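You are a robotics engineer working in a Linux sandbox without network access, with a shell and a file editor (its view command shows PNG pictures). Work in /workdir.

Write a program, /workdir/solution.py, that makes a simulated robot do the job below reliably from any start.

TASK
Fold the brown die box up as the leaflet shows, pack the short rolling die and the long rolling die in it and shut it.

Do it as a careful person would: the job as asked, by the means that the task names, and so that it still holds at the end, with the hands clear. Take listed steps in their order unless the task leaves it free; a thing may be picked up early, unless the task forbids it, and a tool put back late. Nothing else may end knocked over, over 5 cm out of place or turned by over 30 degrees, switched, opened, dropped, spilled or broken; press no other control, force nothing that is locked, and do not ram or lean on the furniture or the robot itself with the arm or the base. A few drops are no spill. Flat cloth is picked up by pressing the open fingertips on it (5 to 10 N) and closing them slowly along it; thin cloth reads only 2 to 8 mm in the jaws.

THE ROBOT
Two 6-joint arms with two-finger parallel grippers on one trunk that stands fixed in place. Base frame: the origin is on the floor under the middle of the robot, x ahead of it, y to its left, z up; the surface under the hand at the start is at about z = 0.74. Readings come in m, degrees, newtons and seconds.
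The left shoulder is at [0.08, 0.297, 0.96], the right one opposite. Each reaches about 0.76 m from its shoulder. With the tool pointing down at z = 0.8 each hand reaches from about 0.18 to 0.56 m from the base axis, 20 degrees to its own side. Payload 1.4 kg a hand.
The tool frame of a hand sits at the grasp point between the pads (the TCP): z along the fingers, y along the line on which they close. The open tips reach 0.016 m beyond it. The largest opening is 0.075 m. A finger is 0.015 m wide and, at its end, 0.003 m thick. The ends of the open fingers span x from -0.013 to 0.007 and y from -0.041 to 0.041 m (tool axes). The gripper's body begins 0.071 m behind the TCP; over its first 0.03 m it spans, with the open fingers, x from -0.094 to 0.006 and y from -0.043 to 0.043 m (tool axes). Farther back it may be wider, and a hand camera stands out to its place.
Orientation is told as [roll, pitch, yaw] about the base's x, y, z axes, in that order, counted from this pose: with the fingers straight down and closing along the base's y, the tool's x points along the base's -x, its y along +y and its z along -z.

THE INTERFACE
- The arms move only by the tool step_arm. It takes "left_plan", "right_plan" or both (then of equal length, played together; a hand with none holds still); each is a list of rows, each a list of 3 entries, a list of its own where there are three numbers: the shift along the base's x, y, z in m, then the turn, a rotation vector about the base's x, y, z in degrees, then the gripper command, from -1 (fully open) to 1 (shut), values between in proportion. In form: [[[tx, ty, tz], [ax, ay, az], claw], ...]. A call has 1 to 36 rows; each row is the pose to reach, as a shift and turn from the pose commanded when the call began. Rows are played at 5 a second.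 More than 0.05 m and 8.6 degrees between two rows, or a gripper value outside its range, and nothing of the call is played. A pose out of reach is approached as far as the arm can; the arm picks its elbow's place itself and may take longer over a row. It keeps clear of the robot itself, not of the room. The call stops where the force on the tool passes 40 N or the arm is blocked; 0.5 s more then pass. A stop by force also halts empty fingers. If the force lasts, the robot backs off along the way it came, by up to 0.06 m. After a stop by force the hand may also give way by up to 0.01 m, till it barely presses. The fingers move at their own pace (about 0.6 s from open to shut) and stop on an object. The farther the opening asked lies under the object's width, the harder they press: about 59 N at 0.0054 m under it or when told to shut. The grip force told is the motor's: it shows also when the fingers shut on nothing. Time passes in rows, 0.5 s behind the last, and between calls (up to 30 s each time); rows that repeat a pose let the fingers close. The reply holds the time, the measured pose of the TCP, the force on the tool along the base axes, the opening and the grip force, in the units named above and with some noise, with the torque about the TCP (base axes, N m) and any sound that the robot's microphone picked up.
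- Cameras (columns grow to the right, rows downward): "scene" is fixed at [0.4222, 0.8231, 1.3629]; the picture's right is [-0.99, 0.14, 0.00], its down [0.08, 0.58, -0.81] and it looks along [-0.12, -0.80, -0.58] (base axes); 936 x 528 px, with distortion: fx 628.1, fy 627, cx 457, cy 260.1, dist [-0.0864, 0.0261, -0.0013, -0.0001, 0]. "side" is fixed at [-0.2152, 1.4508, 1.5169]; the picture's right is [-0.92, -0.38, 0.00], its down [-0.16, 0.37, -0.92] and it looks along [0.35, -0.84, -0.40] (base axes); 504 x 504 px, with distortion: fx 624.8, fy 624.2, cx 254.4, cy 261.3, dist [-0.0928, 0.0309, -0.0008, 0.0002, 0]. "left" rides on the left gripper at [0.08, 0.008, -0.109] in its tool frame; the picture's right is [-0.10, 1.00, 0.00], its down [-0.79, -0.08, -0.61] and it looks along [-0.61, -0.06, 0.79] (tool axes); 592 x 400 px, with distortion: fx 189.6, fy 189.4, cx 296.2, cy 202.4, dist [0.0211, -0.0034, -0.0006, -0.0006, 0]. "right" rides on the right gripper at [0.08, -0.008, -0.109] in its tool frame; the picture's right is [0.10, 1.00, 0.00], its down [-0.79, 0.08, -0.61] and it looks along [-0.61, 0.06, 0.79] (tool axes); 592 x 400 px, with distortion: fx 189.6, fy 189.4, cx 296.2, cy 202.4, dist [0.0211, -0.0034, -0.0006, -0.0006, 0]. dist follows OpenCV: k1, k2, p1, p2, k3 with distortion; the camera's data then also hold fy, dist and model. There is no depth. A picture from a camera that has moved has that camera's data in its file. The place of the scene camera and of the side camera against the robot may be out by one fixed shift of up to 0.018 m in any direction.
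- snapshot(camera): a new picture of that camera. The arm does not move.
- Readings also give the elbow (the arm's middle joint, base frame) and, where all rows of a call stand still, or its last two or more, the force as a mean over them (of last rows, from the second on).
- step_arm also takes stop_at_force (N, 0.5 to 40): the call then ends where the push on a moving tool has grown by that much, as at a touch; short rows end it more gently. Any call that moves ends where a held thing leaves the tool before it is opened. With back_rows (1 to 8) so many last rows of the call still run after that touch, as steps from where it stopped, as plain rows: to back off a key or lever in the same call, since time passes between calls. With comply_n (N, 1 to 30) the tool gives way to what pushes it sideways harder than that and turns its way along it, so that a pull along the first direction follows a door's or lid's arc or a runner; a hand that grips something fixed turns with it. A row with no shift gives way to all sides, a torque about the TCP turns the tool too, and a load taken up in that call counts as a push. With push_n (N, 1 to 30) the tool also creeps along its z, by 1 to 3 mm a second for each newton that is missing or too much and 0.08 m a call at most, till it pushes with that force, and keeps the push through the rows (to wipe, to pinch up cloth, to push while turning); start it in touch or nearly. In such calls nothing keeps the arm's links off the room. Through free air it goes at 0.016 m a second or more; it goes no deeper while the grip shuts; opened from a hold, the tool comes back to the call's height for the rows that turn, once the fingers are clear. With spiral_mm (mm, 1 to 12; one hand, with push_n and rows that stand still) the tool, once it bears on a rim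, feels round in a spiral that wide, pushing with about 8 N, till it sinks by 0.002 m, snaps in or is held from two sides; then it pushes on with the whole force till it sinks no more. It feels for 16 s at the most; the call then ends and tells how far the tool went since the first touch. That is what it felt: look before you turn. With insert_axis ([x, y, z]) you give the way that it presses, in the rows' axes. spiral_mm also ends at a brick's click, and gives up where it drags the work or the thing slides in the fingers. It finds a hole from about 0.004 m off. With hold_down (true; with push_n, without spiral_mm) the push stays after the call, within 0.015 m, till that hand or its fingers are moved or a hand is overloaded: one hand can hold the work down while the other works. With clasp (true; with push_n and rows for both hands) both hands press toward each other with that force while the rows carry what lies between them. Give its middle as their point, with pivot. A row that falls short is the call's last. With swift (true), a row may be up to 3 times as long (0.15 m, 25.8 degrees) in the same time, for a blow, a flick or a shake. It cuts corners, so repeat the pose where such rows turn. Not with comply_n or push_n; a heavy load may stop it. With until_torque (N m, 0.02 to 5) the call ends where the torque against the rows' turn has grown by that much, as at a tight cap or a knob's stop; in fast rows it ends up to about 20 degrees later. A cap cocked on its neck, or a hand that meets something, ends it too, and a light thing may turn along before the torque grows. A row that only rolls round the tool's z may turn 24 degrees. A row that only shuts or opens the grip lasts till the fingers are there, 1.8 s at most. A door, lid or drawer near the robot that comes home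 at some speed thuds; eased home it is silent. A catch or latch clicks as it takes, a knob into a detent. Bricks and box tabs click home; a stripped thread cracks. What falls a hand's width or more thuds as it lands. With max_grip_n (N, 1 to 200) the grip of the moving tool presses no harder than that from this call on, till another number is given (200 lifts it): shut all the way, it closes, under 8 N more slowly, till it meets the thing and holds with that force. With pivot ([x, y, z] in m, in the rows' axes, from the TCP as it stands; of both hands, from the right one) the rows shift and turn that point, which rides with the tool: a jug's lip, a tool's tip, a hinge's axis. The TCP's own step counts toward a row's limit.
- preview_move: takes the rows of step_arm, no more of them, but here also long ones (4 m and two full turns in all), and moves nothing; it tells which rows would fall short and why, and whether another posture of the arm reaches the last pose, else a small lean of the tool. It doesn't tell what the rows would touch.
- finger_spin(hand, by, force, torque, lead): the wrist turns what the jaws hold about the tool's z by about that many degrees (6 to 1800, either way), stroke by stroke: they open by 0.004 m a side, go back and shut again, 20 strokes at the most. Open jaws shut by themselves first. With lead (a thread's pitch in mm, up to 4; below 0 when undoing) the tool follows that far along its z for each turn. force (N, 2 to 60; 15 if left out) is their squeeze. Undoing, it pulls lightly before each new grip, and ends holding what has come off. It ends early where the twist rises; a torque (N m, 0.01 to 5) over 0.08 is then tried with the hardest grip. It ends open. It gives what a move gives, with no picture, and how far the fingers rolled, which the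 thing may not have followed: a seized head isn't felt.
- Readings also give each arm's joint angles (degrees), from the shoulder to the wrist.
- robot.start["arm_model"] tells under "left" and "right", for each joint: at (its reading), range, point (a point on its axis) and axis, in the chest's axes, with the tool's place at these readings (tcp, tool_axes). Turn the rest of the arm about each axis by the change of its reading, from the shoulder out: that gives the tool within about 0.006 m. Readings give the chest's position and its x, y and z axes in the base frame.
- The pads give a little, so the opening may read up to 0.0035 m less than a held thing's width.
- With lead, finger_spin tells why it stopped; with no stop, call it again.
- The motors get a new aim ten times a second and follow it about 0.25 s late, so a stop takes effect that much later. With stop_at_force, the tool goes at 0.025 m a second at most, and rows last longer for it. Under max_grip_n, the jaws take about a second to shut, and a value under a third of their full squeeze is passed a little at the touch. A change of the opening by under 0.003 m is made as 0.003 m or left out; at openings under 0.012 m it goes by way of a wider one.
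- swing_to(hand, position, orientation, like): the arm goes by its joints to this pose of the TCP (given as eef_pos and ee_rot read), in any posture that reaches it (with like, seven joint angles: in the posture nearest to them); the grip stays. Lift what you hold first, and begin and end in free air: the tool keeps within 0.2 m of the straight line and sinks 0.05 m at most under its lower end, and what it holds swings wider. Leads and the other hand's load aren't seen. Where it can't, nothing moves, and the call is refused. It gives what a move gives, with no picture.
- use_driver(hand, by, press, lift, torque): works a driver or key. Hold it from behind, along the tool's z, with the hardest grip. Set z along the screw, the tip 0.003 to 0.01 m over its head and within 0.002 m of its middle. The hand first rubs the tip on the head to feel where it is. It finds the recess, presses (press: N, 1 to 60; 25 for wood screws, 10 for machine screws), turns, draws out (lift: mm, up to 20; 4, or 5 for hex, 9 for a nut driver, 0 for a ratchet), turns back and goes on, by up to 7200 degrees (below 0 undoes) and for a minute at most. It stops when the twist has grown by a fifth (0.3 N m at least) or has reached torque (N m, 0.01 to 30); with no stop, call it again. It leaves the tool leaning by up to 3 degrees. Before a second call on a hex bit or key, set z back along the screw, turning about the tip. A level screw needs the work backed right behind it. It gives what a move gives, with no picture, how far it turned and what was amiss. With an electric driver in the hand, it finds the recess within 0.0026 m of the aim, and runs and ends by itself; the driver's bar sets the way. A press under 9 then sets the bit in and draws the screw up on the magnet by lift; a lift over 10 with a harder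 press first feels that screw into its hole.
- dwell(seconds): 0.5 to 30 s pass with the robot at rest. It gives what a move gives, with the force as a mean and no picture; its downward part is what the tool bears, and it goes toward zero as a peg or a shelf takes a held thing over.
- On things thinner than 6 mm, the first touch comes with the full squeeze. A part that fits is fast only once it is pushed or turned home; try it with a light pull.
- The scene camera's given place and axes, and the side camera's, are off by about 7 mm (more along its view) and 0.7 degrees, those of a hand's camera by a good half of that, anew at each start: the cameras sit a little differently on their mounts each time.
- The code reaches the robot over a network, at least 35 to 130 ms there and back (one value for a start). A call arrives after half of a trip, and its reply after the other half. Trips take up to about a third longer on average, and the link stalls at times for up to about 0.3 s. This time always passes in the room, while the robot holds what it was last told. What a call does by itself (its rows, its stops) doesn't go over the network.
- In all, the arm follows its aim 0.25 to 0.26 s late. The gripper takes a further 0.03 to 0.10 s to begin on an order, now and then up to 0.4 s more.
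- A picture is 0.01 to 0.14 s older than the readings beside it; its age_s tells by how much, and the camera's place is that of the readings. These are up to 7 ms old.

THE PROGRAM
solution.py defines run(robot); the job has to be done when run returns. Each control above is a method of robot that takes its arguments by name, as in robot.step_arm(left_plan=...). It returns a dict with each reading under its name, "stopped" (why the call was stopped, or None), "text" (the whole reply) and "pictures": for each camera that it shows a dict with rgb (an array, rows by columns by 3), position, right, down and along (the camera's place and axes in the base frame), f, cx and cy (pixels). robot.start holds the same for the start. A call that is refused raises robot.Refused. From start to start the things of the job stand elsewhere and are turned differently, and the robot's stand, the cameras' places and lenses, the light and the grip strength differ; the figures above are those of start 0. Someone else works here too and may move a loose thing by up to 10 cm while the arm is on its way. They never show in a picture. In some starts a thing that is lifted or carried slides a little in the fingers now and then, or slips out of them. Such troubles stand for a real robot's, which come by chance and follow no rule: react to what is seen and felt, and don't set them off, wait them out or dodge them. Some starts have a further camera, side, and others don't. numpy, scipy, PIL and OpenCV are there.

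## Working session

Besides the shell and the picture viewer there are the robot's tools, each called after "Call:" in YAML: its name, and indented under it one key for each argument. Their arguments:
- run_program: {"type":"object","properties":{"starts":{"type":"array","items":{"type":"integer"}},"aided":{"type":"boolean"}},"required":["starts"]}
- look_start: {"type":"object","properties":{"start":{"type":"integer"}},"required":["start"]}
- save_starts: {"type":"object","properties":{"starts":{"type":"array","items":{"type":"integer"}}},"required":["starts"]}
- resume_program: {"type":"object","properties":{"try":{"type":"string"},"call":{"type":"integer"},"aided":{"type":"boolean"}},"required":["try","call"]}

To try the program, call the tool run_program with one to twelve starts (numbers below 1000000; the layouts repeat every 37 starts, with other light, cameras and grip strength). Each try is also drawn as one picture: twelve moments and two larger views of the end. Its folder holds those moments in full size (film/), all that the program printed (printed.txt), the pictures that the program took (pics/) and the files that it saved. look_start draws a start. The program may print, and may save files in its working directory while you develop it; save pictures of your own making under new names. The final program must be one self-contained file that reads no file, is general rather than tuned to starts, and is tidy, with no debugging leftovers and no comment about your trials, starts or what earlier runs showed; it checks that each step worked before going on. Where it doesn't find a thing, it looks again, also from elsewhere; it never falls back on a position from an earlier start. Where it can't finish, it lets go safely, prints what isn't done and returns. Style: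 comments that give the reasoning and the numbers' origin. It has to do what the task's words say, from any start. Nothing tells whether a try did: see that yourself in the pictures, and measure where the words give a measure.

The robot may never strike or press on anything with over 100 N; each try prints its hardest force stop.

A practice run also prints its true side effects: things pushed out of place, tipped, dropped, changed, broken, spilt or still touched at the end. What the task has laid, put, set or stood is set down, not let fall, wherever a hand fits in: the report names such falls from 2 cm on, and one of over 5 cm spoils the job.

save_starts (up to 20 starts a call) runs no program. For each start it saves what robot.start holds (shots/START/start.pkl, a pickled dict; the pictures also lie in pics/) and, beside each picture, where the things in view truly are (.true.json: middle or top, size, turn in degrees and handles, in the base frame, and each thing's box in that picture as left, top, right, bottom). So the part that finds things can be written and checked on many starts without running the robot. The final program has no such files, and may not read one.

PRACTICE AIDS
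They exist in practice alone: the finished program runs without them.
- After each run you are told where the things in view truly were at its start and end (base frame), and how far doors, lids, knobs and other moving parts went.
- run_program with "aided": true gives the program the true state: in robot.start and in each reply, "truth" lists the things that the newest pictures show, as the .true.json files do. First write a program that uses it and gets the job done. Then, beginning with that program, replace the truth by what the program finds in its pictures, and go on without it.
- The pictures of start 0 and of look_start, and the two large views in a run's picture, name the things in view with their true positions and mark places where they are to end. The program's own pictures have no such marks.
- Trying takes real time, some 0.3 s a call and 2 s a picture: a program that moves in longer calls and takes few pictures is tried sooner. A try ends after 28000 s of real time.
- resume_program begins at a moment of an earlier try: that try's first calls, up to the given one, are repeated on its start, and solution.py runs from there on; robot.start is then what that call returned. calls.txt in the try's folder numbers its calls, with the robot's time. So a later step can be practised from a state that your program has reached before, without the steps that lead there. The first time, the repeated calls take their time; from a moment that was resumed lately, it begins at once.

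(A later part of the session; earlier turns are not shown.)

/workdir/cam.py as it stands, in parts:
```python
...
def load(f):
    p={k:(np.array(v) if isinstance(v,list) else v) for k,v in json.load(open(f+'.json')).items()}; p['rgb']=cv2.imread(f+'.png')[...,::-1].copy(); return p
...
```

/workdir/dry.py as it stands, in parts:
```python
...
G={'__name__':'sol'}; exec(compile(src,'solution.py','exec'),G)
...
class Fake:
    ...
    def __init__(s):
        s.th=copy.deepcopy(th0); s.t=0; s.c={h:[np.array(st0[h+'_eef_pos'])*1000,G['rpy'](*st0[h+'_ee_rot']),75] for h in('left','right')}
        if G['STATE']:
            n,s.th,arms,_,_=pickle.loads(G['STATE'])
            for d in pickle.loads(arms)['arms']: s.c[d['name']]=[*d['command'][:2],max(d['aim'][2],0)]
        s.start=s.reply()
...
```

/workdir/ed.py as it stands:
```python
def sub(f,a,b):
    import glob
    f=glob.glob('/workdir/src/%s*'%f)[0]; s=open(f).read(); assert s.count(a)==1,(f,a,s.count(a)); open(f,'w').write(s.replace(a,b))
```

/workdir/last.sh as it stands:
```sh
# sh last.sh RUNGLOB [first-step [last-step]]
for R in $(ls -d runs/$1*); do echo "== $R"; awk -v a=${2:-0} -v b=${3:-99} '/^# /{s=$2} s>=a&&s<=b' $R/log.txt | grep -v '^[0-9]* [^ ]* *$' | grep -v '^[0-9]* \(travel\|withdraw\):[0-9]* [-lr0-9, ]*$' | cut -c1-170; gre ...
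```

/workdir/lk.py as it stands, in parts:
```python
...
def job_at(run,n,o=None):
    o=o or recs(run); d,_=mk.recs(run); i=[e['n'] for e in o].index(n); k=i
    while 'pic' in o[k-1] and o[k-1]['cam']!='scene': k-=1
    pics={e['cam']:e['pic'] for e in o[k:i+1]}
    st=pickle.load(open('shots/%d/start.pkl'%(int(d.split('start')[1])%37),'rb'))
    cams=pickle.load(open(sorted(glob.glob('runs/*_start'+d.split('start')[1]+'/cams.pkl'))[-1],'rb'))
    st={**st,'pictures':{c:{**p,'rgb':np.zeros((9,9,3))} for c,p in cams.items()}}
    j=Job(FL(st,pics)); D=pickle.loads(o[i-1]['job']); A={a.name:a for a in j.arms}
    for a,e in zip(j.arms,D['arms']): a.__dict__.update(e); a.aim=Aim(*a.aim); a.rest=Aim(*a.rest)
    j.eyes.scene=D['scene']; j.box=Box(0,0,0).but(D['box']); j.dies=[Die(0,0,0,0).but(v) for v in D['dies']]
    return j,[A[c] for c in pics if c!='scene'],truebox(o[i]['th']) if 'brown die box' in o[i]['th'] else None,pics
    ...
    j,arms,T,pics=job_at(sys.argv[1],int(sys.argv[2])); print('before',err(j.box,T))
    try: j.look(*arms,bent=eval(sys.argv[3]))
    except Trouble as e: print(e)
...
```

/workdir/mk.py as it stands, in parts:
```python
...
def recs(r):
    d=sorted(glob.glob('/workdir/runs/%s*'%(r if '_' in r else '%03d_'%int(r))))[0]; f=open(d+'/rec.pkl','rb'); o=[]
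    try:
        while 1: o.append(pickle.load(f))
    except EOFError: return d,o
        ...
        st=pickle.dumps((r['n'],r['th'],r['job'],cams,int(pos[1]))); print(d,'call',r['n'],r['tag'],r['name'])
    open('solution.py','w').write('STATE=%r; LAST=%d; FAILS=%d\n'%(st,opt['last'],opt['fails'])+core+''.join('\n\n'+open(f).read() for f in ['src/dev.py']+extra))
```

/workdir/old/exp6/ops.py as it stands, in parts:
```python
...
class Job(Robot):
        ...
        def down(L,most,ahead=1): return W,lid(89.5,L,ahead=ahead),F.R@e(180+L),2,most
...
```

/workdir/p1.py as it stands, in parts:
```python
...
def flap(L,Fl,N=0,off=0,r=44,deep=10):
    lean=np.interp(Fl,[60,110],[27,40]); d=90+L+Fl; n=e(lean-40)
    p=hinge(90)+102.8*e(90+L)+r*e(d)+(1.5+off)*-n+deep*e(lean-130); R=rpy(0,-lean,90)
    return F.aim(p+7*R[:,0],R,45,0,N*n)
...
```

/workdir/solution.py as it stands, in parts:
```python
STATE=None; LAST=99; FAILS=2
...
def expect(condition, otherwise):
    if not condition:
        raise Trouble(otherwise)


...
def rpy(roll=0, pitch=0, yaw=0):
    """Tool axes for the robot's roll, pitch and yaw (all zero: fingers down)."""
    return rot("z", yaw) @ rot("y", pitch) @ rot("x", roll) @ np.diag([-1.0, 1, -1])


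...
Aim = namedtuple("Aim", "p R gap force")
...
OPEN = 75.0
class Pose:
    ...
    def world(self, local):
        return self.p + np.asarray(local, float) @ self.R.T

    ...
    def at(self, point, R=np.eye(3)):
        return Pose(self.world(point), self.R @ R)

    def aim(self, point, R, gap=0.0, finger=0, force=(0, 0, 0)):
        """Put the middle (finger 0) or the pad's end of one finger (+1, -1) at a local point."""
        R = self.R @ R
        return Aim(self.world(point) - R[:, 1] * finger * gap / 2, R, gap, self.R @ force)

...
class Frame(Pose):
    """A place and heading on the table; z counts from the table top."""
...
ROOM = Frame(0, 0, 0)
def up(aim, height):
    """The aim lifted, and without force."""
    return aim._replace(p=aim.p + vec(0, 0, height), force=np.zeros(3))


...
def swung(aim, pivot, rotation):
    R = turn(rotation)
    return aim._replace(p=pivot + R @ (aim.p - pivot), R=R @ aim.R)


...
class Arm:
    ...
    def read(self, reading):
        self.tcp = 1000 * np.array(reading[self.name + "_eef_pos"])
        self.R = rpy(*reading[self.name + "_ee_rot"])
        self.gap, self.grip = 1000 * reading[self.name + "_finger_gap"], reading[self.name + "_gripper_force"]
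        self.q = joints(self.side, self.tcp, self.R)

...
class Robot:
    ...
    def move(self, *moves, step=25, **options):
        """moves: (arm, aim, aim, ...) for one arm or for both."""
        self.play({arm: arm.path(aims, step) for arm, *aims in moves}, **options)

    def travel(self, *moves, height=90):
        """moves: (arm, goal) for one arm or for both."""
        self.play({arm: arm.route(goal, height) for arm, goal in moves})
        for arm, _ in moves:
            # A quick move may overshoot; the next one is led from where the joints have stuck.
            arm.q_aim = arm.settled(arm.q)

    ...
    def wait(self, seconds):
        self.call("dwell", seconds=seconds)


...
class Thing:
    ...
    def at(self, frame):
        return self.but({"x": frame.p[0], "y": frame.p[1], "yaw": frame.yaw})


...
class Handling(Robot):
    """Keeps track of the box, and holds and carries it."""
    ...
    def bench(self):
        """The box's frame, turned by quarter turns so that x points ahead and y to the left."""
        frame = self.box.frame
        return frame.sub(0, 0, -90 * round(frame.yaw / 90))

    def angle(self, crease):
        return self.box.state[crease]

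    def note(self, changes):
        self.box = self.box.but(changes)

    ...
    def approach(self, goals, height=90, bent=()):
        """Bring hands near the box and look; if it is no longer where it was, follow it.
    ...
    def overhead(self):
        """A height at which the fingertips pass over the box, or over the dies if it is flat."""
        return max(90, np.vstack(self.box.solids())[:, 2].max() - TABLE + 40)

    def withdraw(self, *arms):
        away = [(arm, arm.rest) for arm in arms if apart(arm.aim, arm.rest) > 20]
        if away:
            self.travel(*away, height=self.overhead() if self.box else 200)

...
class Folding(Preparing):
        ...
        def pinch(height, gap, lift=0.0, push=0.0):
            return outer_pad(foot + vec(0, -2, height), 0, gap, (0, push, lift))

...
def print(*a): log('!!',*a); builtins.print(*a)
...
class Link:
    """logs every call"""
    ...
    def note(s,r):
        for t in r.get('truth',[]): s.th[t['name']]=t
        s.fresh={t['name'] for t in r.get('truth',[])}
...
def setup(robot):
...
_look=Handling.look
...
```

```bash
cd /workdir; cp -r src old/src_047; python3 - <<'E'
from ed import sub
sub('70','''        self.approach(lambda: [(arm, up(at(3, 235), 60))], height=self.overhead(), bent=[("back", "lid")])
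        if self.angle("back") < 8:
            # The right hand tips the box, so that a finger gets under the flap.
            level = self.right.aim
            self.move((self.right, swung(level, self.bench.world((0, -58, 0)), 7 * self.bench.R[:, 0])), (arm, at(3, 225)), step=6)
            self.move((arm, at(3, 178), at(14, 175)), step=10)
            self.move((self.right, level), (arm, *[at(a, r, 200 / r) for a, r in (
                (25, 175), (35, 175), (45, 165), (55, 140), (65, 95), (70, 45), (80, 45), (90, 45))]), step=12)
        else:
            self.move((arm, at(8, 200), at(8, 110), at(12, 62), at(25, 47, 2), at(45, 45, 4),
                       *[at(a, 45, 5) for a in (55, 65, 75, 82, 88)]), step=10)
        self.wait(7)
        self.move((arm, at(75, 45, 3), at(55, 45), at(30, 60), at(20, 120), at(25, 230)), step=14)
        self.note({"back": 45, "lid": 20})
        self.withdraw(arm)
        self.look(arm, bent=[("back", "lid")])
''','''        self.approach(lambda: [(arm, up(at(3, 235), 60))], height=self.overhead(), bent=[("back", "lid")])
        # The right hand tips the box, so that a finger gets under.
        level = self.right.aim
        self.move((self.right, swung(level, self.bench.world((0, -58, 0)), 7 * self.bench.R[:, 0])), (arm, at(3, 225)), step=6)
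        if self.angle("back") + self.angle("lid") + self.angle("flap") < 35:
            # The flap's tip has to stay up high enough for the gripper's body to pass below it.
            self.move((arm, at(3, 178), *[at(a, r, 200 / r) for a, r in ((14, 175), (30, 175), (45, 165), (62, 130))]), step=12)
            self.wait(3)
            self.move((arm, at(45, 140), at(25, 160), at(8, 150)), step=14)
        self.move((arm, at(8, 110), at(12, 62), at(24, 50)), step=10)
        self.move((arm, at(35, 47, 3), at(45, 45, 4), *[at(a, 45, 5) for a in (55, 65, 75, 82, 88)]),
                  (self.right, level, level._replace(force=level.force + 3 * self.bench.R[:, 1])), step=6)
        self.wait(7)
        self.move((arm, at(75, 45, 3), at(55, 45), at(30, 60), at(20, 120), at(25, 230)), (self.right, level), step=14)
        self.note({"back": 45, "lid": 25})
        self.approach(lambda: [(arm, arm.lookout)], bent=[("back", "lid")])
''')
sub('10','''        self.rest = ROOM.aim((280, 370 * self.side, 200), rpy(0, 0, 20 * self.side), OPEN)
''','''        self.rest = ROOM.aim((280, 370 * self.side, 200), rpy(0, 0, 20 * self.side), OPEN)
        self.lookout = ROOM.aim((360, 265 * self.side, 240), rpy(-28 * self.side, -5), OPEN)
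''')
sub('50','''        """Bring the box's place and the creases in `bent` up to date; gives how far the place was off.
        Creases that hang on each other are given together, as a tuple."""
        pictures =''','''        """Bring the box's place and the creases in `bent` up to date; gives how far the place was off.
        If it is not clear from where the hands are, the free ones go where they see all of it."""
        off = self.locate(arms, bent)
        if off is None:
            places = [(arm, arm.aim) for arm in self.arms if arm is not self.holder]
            self.travel(*[(arm, arm.lookout._replace(gap=aim.gap)) for arm, aim in places], height=self.overhead())
            off = self.locate([arm for arm, _ in places], bent)
            expect(off is not None, "the box is not seen clearly")
            if off < ASTRAY:
                self.travel(*places, height=self.overhead())
        return off

    def locate(self, arms, bent):
        """One look; gives None if it is unclear. Creases that hang on each other are given together, as a tuple."""
        pictures =''')
sub('50','''        expect(result.points > 60 and result.strays < 0.6 * result.points, "the box is not seen clearly")
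''','''        if result.points < 80 or result.strays > 0.4 * result.points:
            return None
''')
sub('50','bent=bent) < 25:','bent=bent) < ASTRAY:')
sub('50','''BENCH = Frame(390, 0, 90)
''','''BENCH = Frame(390, 0, 90)
ASTRAY = 25     # so far the box may be from where it was thought to be without a new approach
''')
sub('70','''        # The tabs find their slots when the wall is pinched near its foot and not pressed down.
        self.heard = ""
        self.move((arm, pinch(14.5, 34, -4, 1.5), pinch(8.5, 24, -6), pinch(3.5, 22, -9), pinch(5.5, 22),
                   pinch(6.5, 14, 1), pinch(6.5, 0, 1), pinch(6.5, 0, 1)), step=4)
        self.wait(1)
        self.move((arm, pinch(6.5, 14), pinch(6.5, 14), pinch(6.5, 30), pinch(78, 30)), step=8)
''','''        # The tabs find their slots when the wall is pinched near its foot and not pressed down.
        self.heard = ""
        self.move((arm, pinch(14.5, 34, -4, 1.5), pinch(8.5, 24, -6), pinch(3.5, 22, -9), pinch(5.5, 22),
                   pinch(6.5, 14, 1), pinch(6.5, 0, 1), pinch(6.5, 0, 1)), step=4)
        self.wait(1)
        self.move((arm, pinch(6.5, 14), pinch(6.5, 14)), max_grip_n=8)
        for grip in 5, 8, 12:
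            if self.heard.count("click") >= 2:
                break
            # Under a light grip the pads slide down the wall, and the inner one drags the tabs home.
            self.move((arm, pinch(28, 14)), step=6)
            self.move((arm, *[pinch(28, 0)] * 6), max_grip_n=grip)
            self.move((arm, pinch(28, 0, -12), pinch(4, 0, -22)), step=3)
            self.move((arm, pinch(6.5, 0), pinch(6.5, 14), pinch(6.5, 14)), step=6)
        self.move((arm, pinch(6.5, 30), pinch(78, 30)), step=8, max_grip_n=200)
''')
sub('dev','''_look=Handling.look
def look(s,*a,**k):
    n=len(FITS)
    try: return _look(s,*a,**k)''','''_look=Handling.locate
def look(s,a,bent):
    n=len(FITS)
    try: return _look(s,a,bent)''')
sub('dev','Handling.look=look','Handling.locate=look')
sub('dev',"a.__dict__.update(e); a.aim=Aim(*a.aim);","a.__dict__.update({k:v for k,v in e.items() if k not in('rest','lookout')}); a.aim=Aim(*a.aim);")
sub('dev',"; a.rest=Aim(*a.rest)","")
sub('dev',"'look','approach'","'look','locate','approach'")
sub('dev','''def setup(robot):
    L=Link(robot)
''','''def setup(robot):
    global STATE
    L=Link(robot)
    if STATE: STATE=STATE[0][1] if L.dry else min(STATE,key=lambda s:abs(s[0]-np.r_[robot.start['t']/1000,robot.start['left_eef_pos'],robot.start['right_eef_pos']]).sum())[1]
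''')
E
python3 - <<'E'
import re
s=open('/workdir/mk.py').read()
a=s.index("    if pos:\n"); b=s.index("    open('solution.py','w').write('STATE")
s=s[:a]+'''    for run,step in zip(pos[::2],pos[1::2]):
        step,_,k=step.partition('.'); d,rec=recs(run); r=[r for r in rec if r['step']==int(step)][int(k or 0)]; q=[x['r'] for x in rec if x['n']<=r['n'] and 'left_eef_pos' in x['r']][-1]
        cams=pickle.load(open(sorted(glob.glob('runs/*_start'+d.split('start')[1]+'/cams.pkl'))[-1],'rb'))
        st=(st or [])+[([q['t']/1000,*q['left_eef_pos'],*q['right_eef_pos']],pickle.dumps((r['n'],r['th'],r['job'],cams,int(step))))]; print(d,'call',r['n'],r['tag'],r['name'])
'''+s[b:]
open('/workdir/mk.py','w').write(s)
s=open('/workdir/dry.py').read().replace("pickle.loads(G['STATE'])","pickle.loads(G['STATE'][0][1])"); open('/workdir/dry.py','w').write(s)
s=open('/workdir/lk.py').read().replace("a.__dict__.update(e); a.aim=Aim(*a.aim); a.rest=Aim(*a.rest)","a.__dict__.update(e); a.aim=Aim(*a.aim)").replace("try: j.look(*arms,bent=eval(sys.argv[3]))","try: print(j.locate(arms,eval(sys.argv[3])))"); open('/workdir/lk.py','w').write(s)
E
python3 mk.py; python3 dry.py 22 13; grep -n "" runs/047_start18/calls.txt | sed -n '176,182p' | cut -c1-150
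```

```text
22 T789 ce [395.0, 40.0] 0 | 85 fold_up:27 c12 m51 body/finger@6 | 132 fold_ear:15 c21 m18 finger/body@35 | 133 fold_ear:15 c19 m43 finger/body@0 | 194 travel:2 c69 m0 BODY | 213 shut:42 c17 m40 finger/finger@1 | 214 shut:44 c13 m41 finger/finger@1 | 215 shut:44 c9 m43 finger/finger@1 | 216 shut:44 c8 m46 finger/finger@0
13 T799 ce [395.0, 40.0] 180 | 93 fold_up:27 c12 m51 body/finger@6 | 140 fold_ear:15 c21 m18 finger/body@35 | 141 fold_ear:15 c19 m43 finger/body@0 | 221 shut:42 c17 m40 finger/finger@1 | 222 shut:44 c13 m41 finger/finger@1 | 223 shut:44 c9 m43 finger/finger@1 | 224 shut:44 c8 m46 finger/finger@0
176:176 419.3 s step_arm
177:177 423.1 s step_arm
178:178 423.1 s snapshot
179:179 423.2 s snapshot
180:180 423.3 s snapshot
181:181 426.5 s step_arm
182:182 426.6 s snapshot
```

```bash
cd /workdir; python3 mk.py last=11 fails=0 047_start24 8 047_start18 8 047_start31 8 047_start9 10 047_start6 10
```

```text
/workdir/runs/047_start24 call 154 fold_up:43 snapshot
/workdir/runs/047_start18 call 180 fold_up:43 snapshot
/workdir/runs/047_start31 call 198 fold_up:43 snapshot
/workdir/runs/047_start9 call 210 fold_ears:20 snapshot
/workdir/runs/047_start6 call 227 fold_ears:20 snapshot
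```

Call:
resume_program:
  try: "047_start24"
  call: 154
  aided: true

```text
start 24: the program ran to its end; ended at 448 s after 32 calls; force stops 0; side effects: die box is still touched; picture: runs/048_start24/film.png
truly, at the start (base frame, m): brown die box middle [0.524, 0.133, 0.741], turned 92.0 degrees; short rolling die middle [0.4, 0.424, 0.748], turned 173.0 degrees; brown die box inside top [0.522, 0.133, 0.743], turned 92.0 degrees; long rolling die middle [0.391, -0.162, 0.748], turned 169.0 degrees; brown die box right lid wing middle [0.358, 0.219, 0.741], turned to 0.0 degrees (shut 90.0, open 0.0); brown die box right back ear middle [0.439, 0.233, 0.741], turned to 0.0 degrees (shut 90.0, open 0.0); brown die box lid middle [0.363, 0.128, 0.741], turned to -0.0 degrees (shut 90.0, open 0.0); brown die box lid flap middle [0.289, 0.126, 0.741], turned to -0.0 degrees (shut 90.0, open 0.0); brown die box right side middle [0.521, 0.236, 0.741], turned to -0.0 degrees (shut 90.0, open 0.0); brown die box back wall middle [0.441, 0.13, 0.741], turned to -0.0 degrees (shut 90.0, open 0.0); brown die box left lid wing middle [0.362, 0.038, 0.741], turned to 0.0 degrees (shut 90.0, open 0.0); brown die box right front ear middle [0.604, 0.238, 0.741], turned to -0.0 degrees (shut 90.0, open 0.0); brown die box left back ear middle [0.444, 0.027, 0.741], turned to 0.0 degrees (shut 90.0, open 0.0); brown die box front wall middle [0.607, 0.135, 0.741], turned to -0.0 degrees (shut 90.0, open 0.0); brown die box left side middle [0.527, 0.029, 0.741], turned to -0.0 degrees (shut 90.0, open 0.0); brown die box wall top middle [0.637, 0.136, 0.741], turned to -0.0 degrees (shut 90.0, open 0.0)
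truly, at the end (base frame, m): brown die box middle [0.393, -0.006, 0.741], turned 0.0 degrees; short rolling die middle [0.4, 0.424, 0.748], turned 173.0 degrees; brown die box inside top [0.393, -0.004, 0.743], turned 0.0 degrees; long rolling die middle [0.334, -0.414, 0.748], turned 180.0 degrees; brown die box inner wall middle [0.392, -0.07, 0.799], turned to 66.8 degrees (shut 90.0, open 0.0); brown die box back wall middle [0.393, 0.077, 0.742], turned to 0.4 degrees (shut 90.0, open 0.0); brown die box wall top middle [0.392, -0.095, 0.787], turned to 41.3 degrees (shut 90.0, open 0.0); brown die box left side middle [0.313, -0.005, 0.768], turned to 83.1 degrees (shut 90.0, open 0.0); brown die box front wall middle [0.392, -0.079, 0.762], turned to 51.4 degrees (shut 90.0, open 0.0); brown die box left front ear middle [0.342, -0.06, 0.771], turned to 87.5 degrees (shut 90.0, open 0.0); brown die box left back ear middle [0.313, 0.077, 0.768], turned to -0.9 degrees (shut 90.0, open 0.0); brown die box right front ear middle [0.443, -0.061, 0.772], turned to 87.3 degrees (shut 90.0, open 0.0); brown die box right side middle [0.473, -0.006, 0.768], turned to 82.4 degrees (shut 90.0, open 0.0); brown die box right back ear middle [0.474, 0.076, 0.768], turned to -0.9 degrees (shut 90.0, open 0.0); brown die box lid middle [0.394, 0.155, 0.742], turned to -0.4 degrees (shut 90.0, open 0.0); brown die box left lid wing middle [0.303, 0.159, 0.742], turned to 0.1 degrees (shut 90.0, open 0.0)
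truly, parts that move: brown die box right lid wing turns from 90 (shut) to 0 (open) degrees: 0 at the start, 0 to 0.2 on the way, 0.1 at the end; brown die box right back ear turns from 90 (shut) to 0 (open) degrees: 0 at the start, -9.3 to 0.1 on the way, -0.9 at the end; brown die box lid turns from 90 (shut) to 0 (open) degrees: -0 at the start, -0.4 to 0.1 on the way, -0.4 at the end; brown die box lid flap turns from 90 (shut) to 0 (open) degrees: -0 at the start, -0 to -0 on the way, -0 at the end; brown die box right side turns from 90 (shut) to 0 (open) degrees: -0 at the start, -0 to 139.2 on the way, 82.4 at the end; brown die box back wall turns from 90 (shut) to 0 (open) degrees: -0 at the start, -0.5 to 0.4 on the way, 0.4 at the end; brown die box left lid wing turns from 90 (shut) to 0 (open) degrees: 0 at the start, 0 to 0.1 on the way, 0.1 at the end; brown die box right front ear turns from 90 (shut) to 0 (open) degrees: -0 at the start, -9.3 to 150.2 on the way, 87.3 at the end
```

Call:
resume_program:
  try: "047_start18"
  call: 180
  aided: true

```text
start 18: the program ran to its end; ended at 644 s after 73 calls; force stops 0; side effects: die box front is still touched; die box inner is still touched; picture: runs/049_start18/film.png
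truly, at the start (base frame, m): brown die box middle [0.457, -0.092, 0.741], turned 22.0 degrees; short rolling die middle [0.527, 0.174, 0.748], turned -86.0 degrees; brown die box inside top [0.456, -0.091, 0.743], turned 22.0 degrees; long rolling die middle [0.488, -0.364, 0.748], turned -68.0 degrees; brown die box lid flap middle [0.369, 0.125, 0.741], turned to -0.0 degrees (shut 90.0, open 0.0); brown die box left front ear middle [0.393, -0.208, 0.741], turned to -0.0 degrees (shut 90.0, open 0.0); brown die box lid middle [0.396, 0.057, 0.741], turned to -0.0 degrees (shut 90.0, open 0.0); brown die box right lid wing middle [0.479, 0.094, 0.741], turned to 0.0 degrees (shut 90.0, open 0.0)
truly, at the end (base frame, m): brown die box middle [0.452, 0.003, 0.741], turned 14.0 degrees; short rolling die middle [0.344, 0.436, 0.748], turned 1.0 degrees; brown die box inside top [0.452, 0.005, 0.743], turned 14.0 degrees; long rolling die middle [0.488, -0.364, 0.748], turned -68.0 degrees; brown die box inner wall middle [0.464, -0.046, 0.769], turned to 94.7 degrees (shut 90.0, open 0.0); brown die box front wall middle [0.466, -0.052, 0.768], turned to 90.0 degrees (shut 90.0, open 0.0); brown die box wall top middle [0.465, -0.049, 0.795], turned to 85.8 degrees (shut 90.0, open 0.0); brown die box left front ear middle [0.419, -0.06, 0.768], turned to 89.6 degrees (shut 90.0, open 0.0); brown die box right front ear middle [0.511, -0.038, 0.768], turned to 89.6 degrees (shut 90.0, open 0.0); brown die box left side middle [0.378, -0.016, 0.768], turned to 89.4 degrees (shut 90.0, open 0.0); brown die box left lid wing middle [0.352, 0.107, 0.826], turned to 90.4 degrees (shut 90.0, open 0.0); brown die box lid flap middle [0.406, 0.189, 0.858], turned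 to -1.3 degrees (shut 90.0, open 0.0); brown die box right side middle [0.527, 0.021, 0.768], turned to 89.7 degrees (shut 90.0, open 0.0); brown die box left back ear middle [0.393, 0.043, 0.768], turned to 89.8 degrees (shut 90.0, open 0.0); brown die box right back ear middle [0.485, 0.067, 0.768], turned to 88.5 degrees (shut 90.0, open 0.0); brown die box lid middle [0.42, 0.134, 0.81], turned to -0.2 degrees (shut 90.0, open 0.0)
truly, parts that move: brown die box lid flap turns from 90 (shut) to 0 (open) degrees: -0 at the start, -14.9 to 1.9 on the way, -1.3 at the end; brown die box left front ear turns from 90 (shut) to 0 (open) degrees: -0 at the start, -11.3 to 151.6 on the way, 89.6 at the end; brown die box lid turns from 90 (shut) to 0 (open) degrees: -0 at the start, -0.2 to 9.6 on the way, -0.2 at the end; brown die box right lid wing turns from 90 (shut) to 0 (open) degrees: 0 at the start, 0 to 0.2 on the way, 0.2 at the end; brown die box left side turns from 90 (shut) to 0 (open) degrees: -0 at the start, -0 to 140.1 on the way, 89.4 at the end; brown die box inner wall turns from 90 (shut) to 0 (open) degrees: -0 at the start, -1.8 to 109.7 on the way, 94.7 at the end; brown die box wall top turns from 90 (shut) to 0 (open) degrees: -0 at the start, -0 to 114 on the way, 85.8 at the end; brown die box front wall turns from 90 (shut) to 0 (open) degrees: -0 at the start, -0.1 to 90.5 on the way, 90 at the end
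```

Call:
resume_program:
  try: "047_start9"
  call: 210
  aided: true

```text
start 9: the program ran to its end; ended at 607 s after 27 calls; force stops 0; side effects: die box front is still touched; die box inner is still touched; picture: runs/050_start9/film.png
truly, at the start (base frame, m): brown die box middle [0.496, 0.068, 0.741], turned -57.0 degrees; short rolling die middle [0.251, 0.085, 0.748], turned -126.0 degrees; brown die box inside top [0.497, 0.069, 0.743], turned -57.0 degrees; long rolling die middle [0.301, -0.196, 0.748], turned 107.0 degrees; brown die box left front ear middle [0.37, 0.109, 0.741], turned to -0.0 degrees (shut 90.0, open 0.0); brown die box left side middle [0.439, 0.154, 0.741], turned to -0.0 degrees (shut 90.0, open 0.0); brown die box wall top middle [0.401, 0.006, 0.741], turned to -0.0 degrees (shut 90.0, open 0.0); brown die box inner wall middle [0.377, -0.01, 0.741], turned to -0.0 degrees (shut 90.0, open 0.0); brown die box front wall middle [0.426, 0.022, 0.741], turned to -0.0 degrees (shut 90.0, open 0.0); brown die box left back ear middle [0.508, 0.2, 0.741], turned to 0.0 degrees (shut 90.0, open 0.0); brown die box right front ear middle [0.484, -0.063, 0.741], turned to -0.0 degrees (shut 90.0, open 0.0); brown die box back wall middle [0.565, 0.114, 0.741], turned to -0.0 degrees (shut 90.0, open 0.0); brown die box right side middle [0.553, -0.018, 0.741], turned to -0.0 degrees (shut 90.0, open 0.0); brown die box left lid wing middle [0.583, 0.234, 0.741], turned to 0.0 degrees (shut 90.0, open 0.0); brown die box right back ear middle [0.621, 0.028, 0.741], turned to 0.0 degrees (shut 90.0, open 0.0); brown die box lid middle [0.631, 0.157, 0.741], turned to -0.0 degrees (shut 90.0, open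 0.0)
truly, at the end (base frame, m): brown die box middle [0.45, 0.005, 0.742], turned 14.0 degrees; short rolling die middle [0.342, 0.439, 0.748], turned 179.0 degrees; brown die box inside top [0.45, 0.007, 0.743], turned 14.0 degrees; long rolling die middle [0.336, -0.412, 0.748], turned -1.0 degrees; brown die box inner wall middle [0.462, -0.043, 0.769], turned to 98.9 degrees (shut 90.0, open 0.0); brown die box front wall middle [0.463, -0.05, 0.768], turned to 90.0 degrees (shut 90.0, open 0.0); brown die box wall top middle [0.463, -0.046, 0.795], turned to 81.6 degrees (shut 90.0, open 0.0); brown die box left front ear middle [0.417, -0.058, 0.768], turned to 89.6 degrees (shut 90.0, open 0.0); brown die box right front ear middle [0.509, -0.035, 0.768], turned to 89.6 degrees (shut 90.0, open 0.0); brown die box left side middle [0.375, -0.013, 0.768], turned to 89.4 degrees (shut 90.0, open 0.0); brown die box lid flap middle [0.407, 0.184, 0.865], turned to -1.3 degrees (shut 90.0, open 0.0); brown die box left lid wing middle [0.351, 0.107, 0.826], turned to 89.9 degrees (shut 90.0, open 0.0); brown die box right side middle [0.525, 0.023, 0.768], turned to 89.6 degrees (shut 90.0, open 0.0); brown die box left back ear middle [0.391, 0.046, 0.769], turned to 88.9 degrees (shut 90.0, open 0.0); brown die box right back ear middle [0.484, 0.068, 0.769], turned to 89.9 degrees (shut 90.0, open 0.0); brown die box lid middle [0.418, 0.136, 0.811], turned to 12.1 degrees (shut 90.0, open 0.0)
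truly, parts that move: brown die box left front ear turns from 90 (shut) to 0 (open) degrees: -0 at the start, -12.4 to 154.7 on the way, 89.6 at the end; brown die box left side turns from 90 (shut) to 0 (open) degrees: -0 at the start, -0 to 140.6 on the way, 89.4 at the end; brown die box wall top turns from 90 (shut) to 0 (open) degrees: -0 at the start, -0 to 111.8 on the way, 81.6 at the end; brown die box inner wall turns from 90 (shut) to 0 (open) degrees: -0 at the start, -0.1 to 106.6 on the way, 98.9 at the end; brown die box front wall turns from 90 (shut) to 0 (open) degrees: -0 at the start, -0.1 to 90.5 on the way, 90 at the end; brown die box left back ear turns from 90 (shut) to 0 (open) degrees: 0 at the start, -12.4 to 154.6 on the way, 88.9 at the end; brown die box right front ear turns from 90 (shut) to 0 (open) degrees: -0 at the start, -9.8 to 152.9 on the way, 89.6 at the end; brown die box back wall turns from 90 (shut) to 0 (open) degrees: -0 at the start, -0.5 to 90.5 on the way, 35.7 at the end
```

```bash
cd /workdir; ls runs | tail -4; sh last.sh 048; sh last.sh 049; sh last.sh 050
```

```text
047_start9
048_start24
049_start18
050_start9
== runs/048_start24
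# 8 raise and lock the front wall t=363
155 travel:2 Ls=80 Rs=81 Lf=90 Rf=88 T=41 I=30 @=393,-6,1,89,0 short=400,424,0,-7,0 long=334,-414,0,0,0
   look 391/33 T+23 I-30 r[0,1,3]
   look 356/37* T+23 I-30
162 press:1 l1,-5,7 
163 clamp:3 g2.2 T=38 I=27
164 raise_front:23 r-2,-6,0 g2.2 F=58 T=32 I=20 the right forearm leant on something, up to 11 N
165 raise_front:25  the right forearm leant on something, up to 9 N
166 raise_front:26 F=30 T=39 I=26 the left forearm leant on something, up to 8 N
167 raise_front:28 g70.8 Lf=93 Rf=93 F=90 T=36
168 raise_front:45 Ls=86 Rs=86 Lf=89 Rf=89 F=88 T=55 I=91 row 23 (right hand): the held thing left the tool
169 raise_front:45 l1,-6,6 r0,0,-7 T=65 I=86
170 raise_front:48 r1,4,-3 g8.4 Ls=88 Rs=88 F=90 T=68 I=112
172 raise_front:51 g12.0 I=109
173 raise_front:56 r-1,-1,-11 T=64 I=111
174 raise_front:57 r1,4,-8 g9.0 I=114
175 raise_front:58 r2,5,6 g9.0 T=70 I=110
176 raise_front:59 T=66 I=108
177 raise_front:56 r1,-2,-11 g9.0 T=64 I=115
178 raise_front:57 r2,4,-7 g9.0 
179 raise_front:58 r4,5,6 g9.0 T=72 I=108
180 raise_front:59 T=70
181 raise_front:56 r1,-1,-9 T=65
182 raise_front:57 r2,4,-8 g9.0 T=67 I=113
183 raise_front:58 r3,5,5 g9.2 T=70 I=110
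184 raise_front:59 T=66 I=108
185 raise_front:60 Ls=83 Rs=82 Rf=87 F=51 T=41 I=67
!! STOP the tabs have not clicked home
== runs/049_start18
# 8 raise and lock the front wall t=423
181 travel:2 Ls=80 Rs=80 Lf=89 Rf=89 T=65 @=391,-8,1,90,0 short=344,436,0,1,0 long=488,-364,0,-68,0
   look 338/7 y+4 r[0,1,4]
   look 345/11 y+4
187 hold_tray:7 l-1,1,-4 
189 clamp:3 g2.2 T=59 I=2
190 raise_front:23 g2.2 F=56 T=54 I=-2
192 raise_front:26 F=29 T=62 I=0
193 raise_front:28 g71.1 Lf=95 Rf=96 F=87 T=57
194 raise_front:45 r0,-1,-4 g32.5 Ls=91 Rs=91 Lf=92 Rf=92 F=90 T=99 I=50
195 raise_front:48 r2,3,7 g8.4 Ls=88 Rs=88 Lf=90 Rf=90 T=70 I=110
199 raise_front:57 g9.0 T=73 I=107
200 raise_front:58 r2,6,6 g9.2 T=86 I=95 heard: click, click
201 raise_front:59 I=93
# 9 fold in the back ears t=485
   look 252/7 y+4
206 clamp:3 g8.7 
207 clamp_front:8 g8.7 
210 carry:3 g8.7 @=403,-2,0,104,0
   look 189/4 
215 fold_ear:15 Rs=90 Rb=144
216 fold_ear:15 Rb=150
218 fold_ear:17 Rb=89
220 fold_ear:15 Ls=90 Lb=142
221 fold_ear:15 Lb=152
223 fold_ear:17 Lb=90
   look 194/12 y+3
# 10 raise the back wall t=558
227 carry:3 r-4,0,-2 g8.7 @=385,-5,0,94,0
   look 385/17 
231 raise_back:9 r-4,-2,-3 g8.7 @=384,-6,6,95,6
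232 raise_back:12 B=48 Lid=10
234 raise_back:14 Lid=1 @=384,-8,6,95,6
235 raise_back:15 l3,-3,6 B=37 Lid=6 Fl=2 @=389,-37,1,92,0
236 raise_back:16 l0,-6,7 r-3,-7,-2 g8.7 B=90 Lid=0 @=388,-11,0,93,0
238 raise_back:19 r-2,-5,-2 g8.7 B=46
   look 344/7**  l[0,1,2]
# 11 fold the left wing t=603
242 carry:3 g8.7 I=95 B=44 @=452,2,0,103,0
   look 316/8* y+3 l[1,-1,3]
248 clamp:3 g2.2 Lid=4 Lw=32
249 fold_wing:18 g2.2 B=42 Lw=151 Fl=-15
251 fold_wing:21 Lid=0 Lw=90 Fl=-1
   look 289/6** x+3 y+3 l[0,-1,3]
END [] Ls=89 Rs=90 Lf=90 Rf=90 Lb=90 Rb=88 F=90 T=86 I=95 B=42 Lid=0 Lw=90 Rw=0 Fl=-1 @=452,3,0,104,0 short=344,436,0,1,0 long=488,-364,0,-68,0
== runs/050_start9
# 10 raise the back wall t=522
211 carry:3 g8.6 Ls=90 Rs=90 Lf=90 Rf=90 Lb=89 Rb=90 F=90 T=82 I=99 @=387,6,1,94,0 short=342,439,0,-1,0 long=336,-412,0,-1,0
   look 232/13 x+3 l[0,-1,2]
215 raise_back:9 g8.6 @=387,5,7,95,6
216 raise_back:12 l0,-2,6 Lid=38 @=387,3,7,95,7
218 raise_back:14 Lid=17
219 raise_back:15 l5,3,7 B=11 Lid=38
220 raise_back:16 l1,-6,7 r-2,-6,-2 g8.6 B=89 Lid=18 @=389,2,0,94,0
222 raise_back:19 r0,-4,-1 g8.6 B=45
   look 294/8*  l[0,1,2]
# 11 fold the left wing t=566
226 carry:3 g8.6 @=450,4,1,103,0
   look 293/23* y-3 l[0,-1,2]
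231 fold_wing:14 l-1,2,-4 
232 clamp:3 g2.2 Lw=32 @=451,6,1,102,0
233 fold_wing:18 l6,2,-3 g1.9 B=36 Lid=12 Lw=150 Fl=-12 @=450,5,1,104,0
235 fold_wing:21 Lw=90 Fl=-1
   look 193/18** x-9 y+36 B+8 Lid+6 l[1,-5,2]
END [] Ls=89 Rs=90 Lf=90 Rf=90 Lb=89 Rb=90 F=90 T=82 I=99 B=36 Lid=12 Lw=90 Rw=0 Fl=-1 @=450,5,1,104,0 short=342,439,0,-1,0 long=336,-412,0,-1,0
```

```bash
cd /workdir; cat > rd.py <<'E'
"""python3 rd.py RUN a b hand : readings"""
import sys,mk,numpy as np
_,o=mk.recs(sys.argv[1]); h=sys.argv[4]
for e in o:
    r=e['r']
    if int(sys.argv[2])<=e['n']<=int(sys.argv[3]) and h+'_eef_pos' in r: print(e['n'],e['tag'],(1000*np.array(r[h+'_eef_pos'])-[0,0,740]).round().astype(int).tolist(),np.round(r[h+'_ee_rot']).astype(int).tolist(),'F',np.round(r[h+'_wrist_force']).astype(int).tolist(),'g%.1f %.0fN'%(1000*r[h+'_finger_gap'],r[h+'_gripper_force']))
E
python3 rd.py 048 170 184 right; python3 rd.py 049 195 201 right; python3 rd.py 047_start24 139 150 left
```

```text
170 raise_front:48 [388, -67, 21] [-2, 2, 0] F [4, 6, 0] g8.4 53N
171 raise_front:50 [388, -67, 21] [-2, 2, 0] F [4, 6, 0] g8.4 53N
172 raise_front:51 [386, -63, 22] [-3, 3, 0] F [2, 0, 0] g12.0 2N
173 raise_front:56 [385, -63, 35] [-3, 3, 0] F [0, 0, -6] g12.9 1N
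174 raise_front:57 [388, -67, 37] [-2, 2, 0] F [4, 7, -4] g9.0 6N
175 raise_front:58 [387, -69, 18] [-2, 2, 0] F [-2, 2, 26] g9.0 6N
176 raise_front:59 [388, -62, 22] [-2, 3, 0] F [-4, -5, 0] g14.3 2N
177 raise_front:56 [388, -64, 36] [-3, 3, 0] F [8, 4, -9] g9.0 22N
178 raise_front:57 [389, -67, 38] [-2, 2, 0] F [3, 5, -4] g9.0 9N
179 raise_front:58 [388, -69, 18] [-2, 2, 0] F [-2, 0, 28] g9.0 10N
180 raise_front:59 [389, -63, 24] [-2, 2, 0] F [-5, -4, 2] g14.0 1N
181 raise_front:56 [387, -63, 37] [-3, 3, 0] F [3, 1, 1] g14.3 2N
182 raise_front:57 [389, -67, 37] [-2, 2, 0] F [4, 6, 0] g9.0 8N
183 raise_front:58 [387, -69, 18] [-2, 2, 0] F [-2, 2, 28] g9.2 8N
184 raise_front:59 [388, -63, 22] [-2, 3, 0] F [-4, -4, 1] g14.3 2N
195 raise_front:48 [387, -52, 30] [2, -3, 4] F [5, 5, 1] g8.4 51N
196 raise_front:50 [387, -52, 30] [2, -3, 4] F [5, 4, 1] g8.4 51N
197 raise_front:51 [385, -48, 21] [1, -2, 4] F [-5, -5, 1] g14.3 0N
198 raise_front:56 [384, -47, 44] [1, -3, 4] F [2, 1, -4] g14.3 0N
199 raise_front:57 [386, -52, 43] [1, -3, 4] F [4, 5, 0] g9.0 19N
200 raise_front:58 [384, -52, 18] [2, -3, 4] F [-2, 2, 25] g9.2 21N
201 raise_front:59 [385, -47, 21] [1, -3, 4] F [-4, -4, 2] g14.0 0N
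139 press:1 [382, -76, 22] [1, -45, -91] F [-1, 1, 20] g0.0 40N
140 fold_up:24 [382, -76, 22] [1, -45, -91] F [-1, 2, 22] g0.0 41N
141 fold_up:25 [383, -79, 24] [2, -46, -92] F [-2, 6, 22] g0.0 40N
142 fold_up:27 [383, -79, 24] [2, -46, -92] F [-2, 6, 20] g0.0 40N
143 fold_up:29 [383, -79, 24] [2, -46, -92] F [0, 6, 21] g0.0 40N
144 fold_up:30 [382, -76, 22] [1, -45, -91] F [-1, 1, 21] g0.0 40N
147 fold_up:34 [382, -76, 22] [1, -45, -91] F [0, 2, 22] g0.0 40N
148 fold_up:35 [382, -76, 22] [1, -45, -91] F [0, 1, 20] g0.0 40N
149 fold_up:37 [382, -76, 22] [1, -45, -91] F [-1, 1, 21] g0.0 40N
150 fold_up:39 [382, -76, 22] [1, -45, -91] F [-1, 1, 21] g0.0 40N
```

```bash
cd /workdir; python3 - <<'E'
import mk,numpy as np,json
for run,n in(('049',201),('049',195),('048',179)):
    _,o=mk.recs(run); e=[x for x in o if x['n']==n][0]
    for k in('brown die box','brown die box front wall','brown die box wall top','brown die box inner wall'): print(k[10:],{a:b for a,b in e['th'][k].items() if a not in('name','box','boxes')})
E
python3 lk.py 050 237 '["left wing"]'
```

```text
box {'centre': [0.391, -0.008, 0.741], 'size': [0.153, 0.113, 0.003], 'yaw': 0.0, 'tilt': 0, 'foot_top_z': [0.74, 0.743]}
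box front wall {'centre': [0.391, -0.065, 0.768], 'moves': 'turns', 'axis': [-1.0, 0.0, 0.0], 'pivot': [0.391, -0.065, 0.741], 'now': 89.5, 'shut_open': [90.0, 0.0]}
box wall top {'centre': [0.391, -0.062, 0.795], 'moves': 'turns', 'axis': [-1.0, 0.0, 0.0], 'pivot': [0.391, -0.065, 0.794], 'now': 86.0, 'shut_open': [90.0, 0.0]}
box inner wall {'centre': [0.391, -0.058, 0.769], 'handles': [[0.391, -0.057, 0.751]], 'moves': 'turns', 'axis': [-1.0, 0.0, 0.0], 'pivot': [0.391, -0.058, 0.795], 'now': 93.2, 'shut_open': [90.0, 0.0]}
box {'centre': [0.391, -0.008, 0.741], 'size': [0.153, 0.113, 0.003], 'yaw': 0.0, 'tilt': 0, 'foot_top_z': [0.74, 0.743]}
box front wall {'centre': [0.391, -0.064, 0.768], 'moves': 'turns', 'axis': [-1.0, 0.0, 0.0], 'pivot': [0.391, -0.064, 0.741], 'now': 90.0, 'shut_open': [90.0, 0.0]}
box wall top {'centre': [0.391, -0.061, 0.796], 'moves': 'turns', 'axis': [-1.0, 0.0, 0.0], 'pivot': [0.391, -0.064, 0.795], 'now': 70.4, 'shut_open': [90.0, 0.0]}
box inner wall {'centre': [0.391, -0.058, 0.771], 'handles': [[0.391, -0.058, 0.752]], 'moves': 'turns', 'axis': [-1.0, 0.0, 0.0], 'pivot': [0.391, -0.058, 0.797], 'now': 109.7, 'shut_open': [90.0, 0.0]}
box {'centre': [0.392, -0.006, 0.741], 'size': [0.153, 0.113, 0.003], 'yaw': 0.0, 'tilt': 0, 'foot_top_z': [0.74, 0.743]}
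box front wall {'centre': [0.392, -0.063, 0.768], 'moves': 'turns', 'axis': [-1.0, 0.01, 0.0], 'pivot': [0.392, -0.063, 0.741], 'now': 89.9, 'shut_open': [90.0, 0.0]}
box wall top {'centre': [0.392, -0.059, 0.796], 'moves': 'turns', 'axis': [-1.0, 0.01, 0.0], 'pivot': [0.392, -0.063, 0.794], 'now': 71.7, 'shut_open': [90.0, 0.0]}
box inner wall {'centre': [0.392, -0.056, 0.77], 'handles': [[0.392, -0.056, 0.752]], 'moves': 'turns', 'axis': [-1.0, 0.01, 0.0], 'pivot': [0.392, -0.056, 0.797], 'now': 108.4, 'shut_open': [90.0, 0.0]}
before y-4 inner-3 back+8 lid+6 left back ear-3 right back ear-4
42.007904011849774
start y-4 inner-3 back+8 lid+6 left back ear-3 right back ear-4 -> 115 22 y-4 inner-3 back+8 lid+6 left wing+9 left back ear-3 right back ear-4
start y-4 inner-3 back+8 lid+6 left back ear-3 right back ear-4 -> 155 32 inner-3 back+3 lid+7 left wing+3 left back ear-3 right back ear-4
start x-9 y+23 yaw+9 inner-3 back+8 lid+6 left back ear-3 right back ear-4 -> 193 18 x-9 y+36 inner-3 back+7 lid+6 left back ear-3 right back ear-4
start x-9 y+23 yaw+9 inner-3 back+8 lid+6 left wing+20 left back ear-3 right back ear-4 -> 193 18 x-9 y+36 inner-3 back+7 lid+6 left back ear-3 right back ear-4
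```

```bash
cd /workdir; python3 - <<'E'
import mk,numpy as np,json
_,o=mk.recs('049')
for e in o:
    if 231<=e['n']<=236:
        print(e['n'],e['r']['t'],[(k,e['th']['brown die box '+k]['now'],'brown die box '+k in e['fresh']) for k in('back wall','lid','lid flap')],e['th']['brown die box lid flap']['centre'],e['r']['left_eef_pos'],e['r']['left_wrist_force'])
E
ls runs/049_start18/film; ls runs/049_start18/pics | wc -l
```

```text
231 572.0 [('back wall', -0.6, True), ('lid', 0.2, True), ('lid flap', -0.0, True)] [0.365, 0.227, 0.769] [0.3618, 0.2912, 0.759] [-1.2, -0.1, 2.9]
232 576.7 [('back wall', 48.2, True), ('lid', 9.6, True), ('lid flap', 1.1, True)] [0.373, 0.133, 0.91] [0.3642, 0.1247, 0.8749] [3.8, 2.8, -2.6]
233 580.3 [('back wall', 48.2, True), ('lid', 9.4, True), ('lid flap', 1.1, True)] [0.373, 0.133, 0.91] [0.364, 0.1246, 0.8749] [3.8, 2.8, -1.4]
234 583.1 [('back wall', 48.2, False), ('lid', 0.6, True), ('lid flap', 1.1, True)] [0.367, 0.206, 0.834] [0.363, 0.2146, 0.7703] [-2.1, -1.8, 2.0]
235 585.9 [('back wall', 37.2, True), ('lid', 5.9, True), ('lid flap', 1.9, True)] [0.382, 0.153, 0.86] [0.3692, 0.1062, 0.7817] [2.2, 0.7, -0.4]
236 588.8 [('back wall', 90.5, True), ('lid', 0.1, True), ('lid flap', 1.9, False)] [0.382, 0.153, 0.86] [0.3697, 0.0592, 0.8127] [-1.9, 3.9, -4.6]
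00_0s.png
01_42s.png
02_67s.png
03_114s.png
04_162s.png
05_213s.png
06_299s.png
07_375s.png
08_461s.png
09_569s.png
10_603s.png
11_644s.png
38
```

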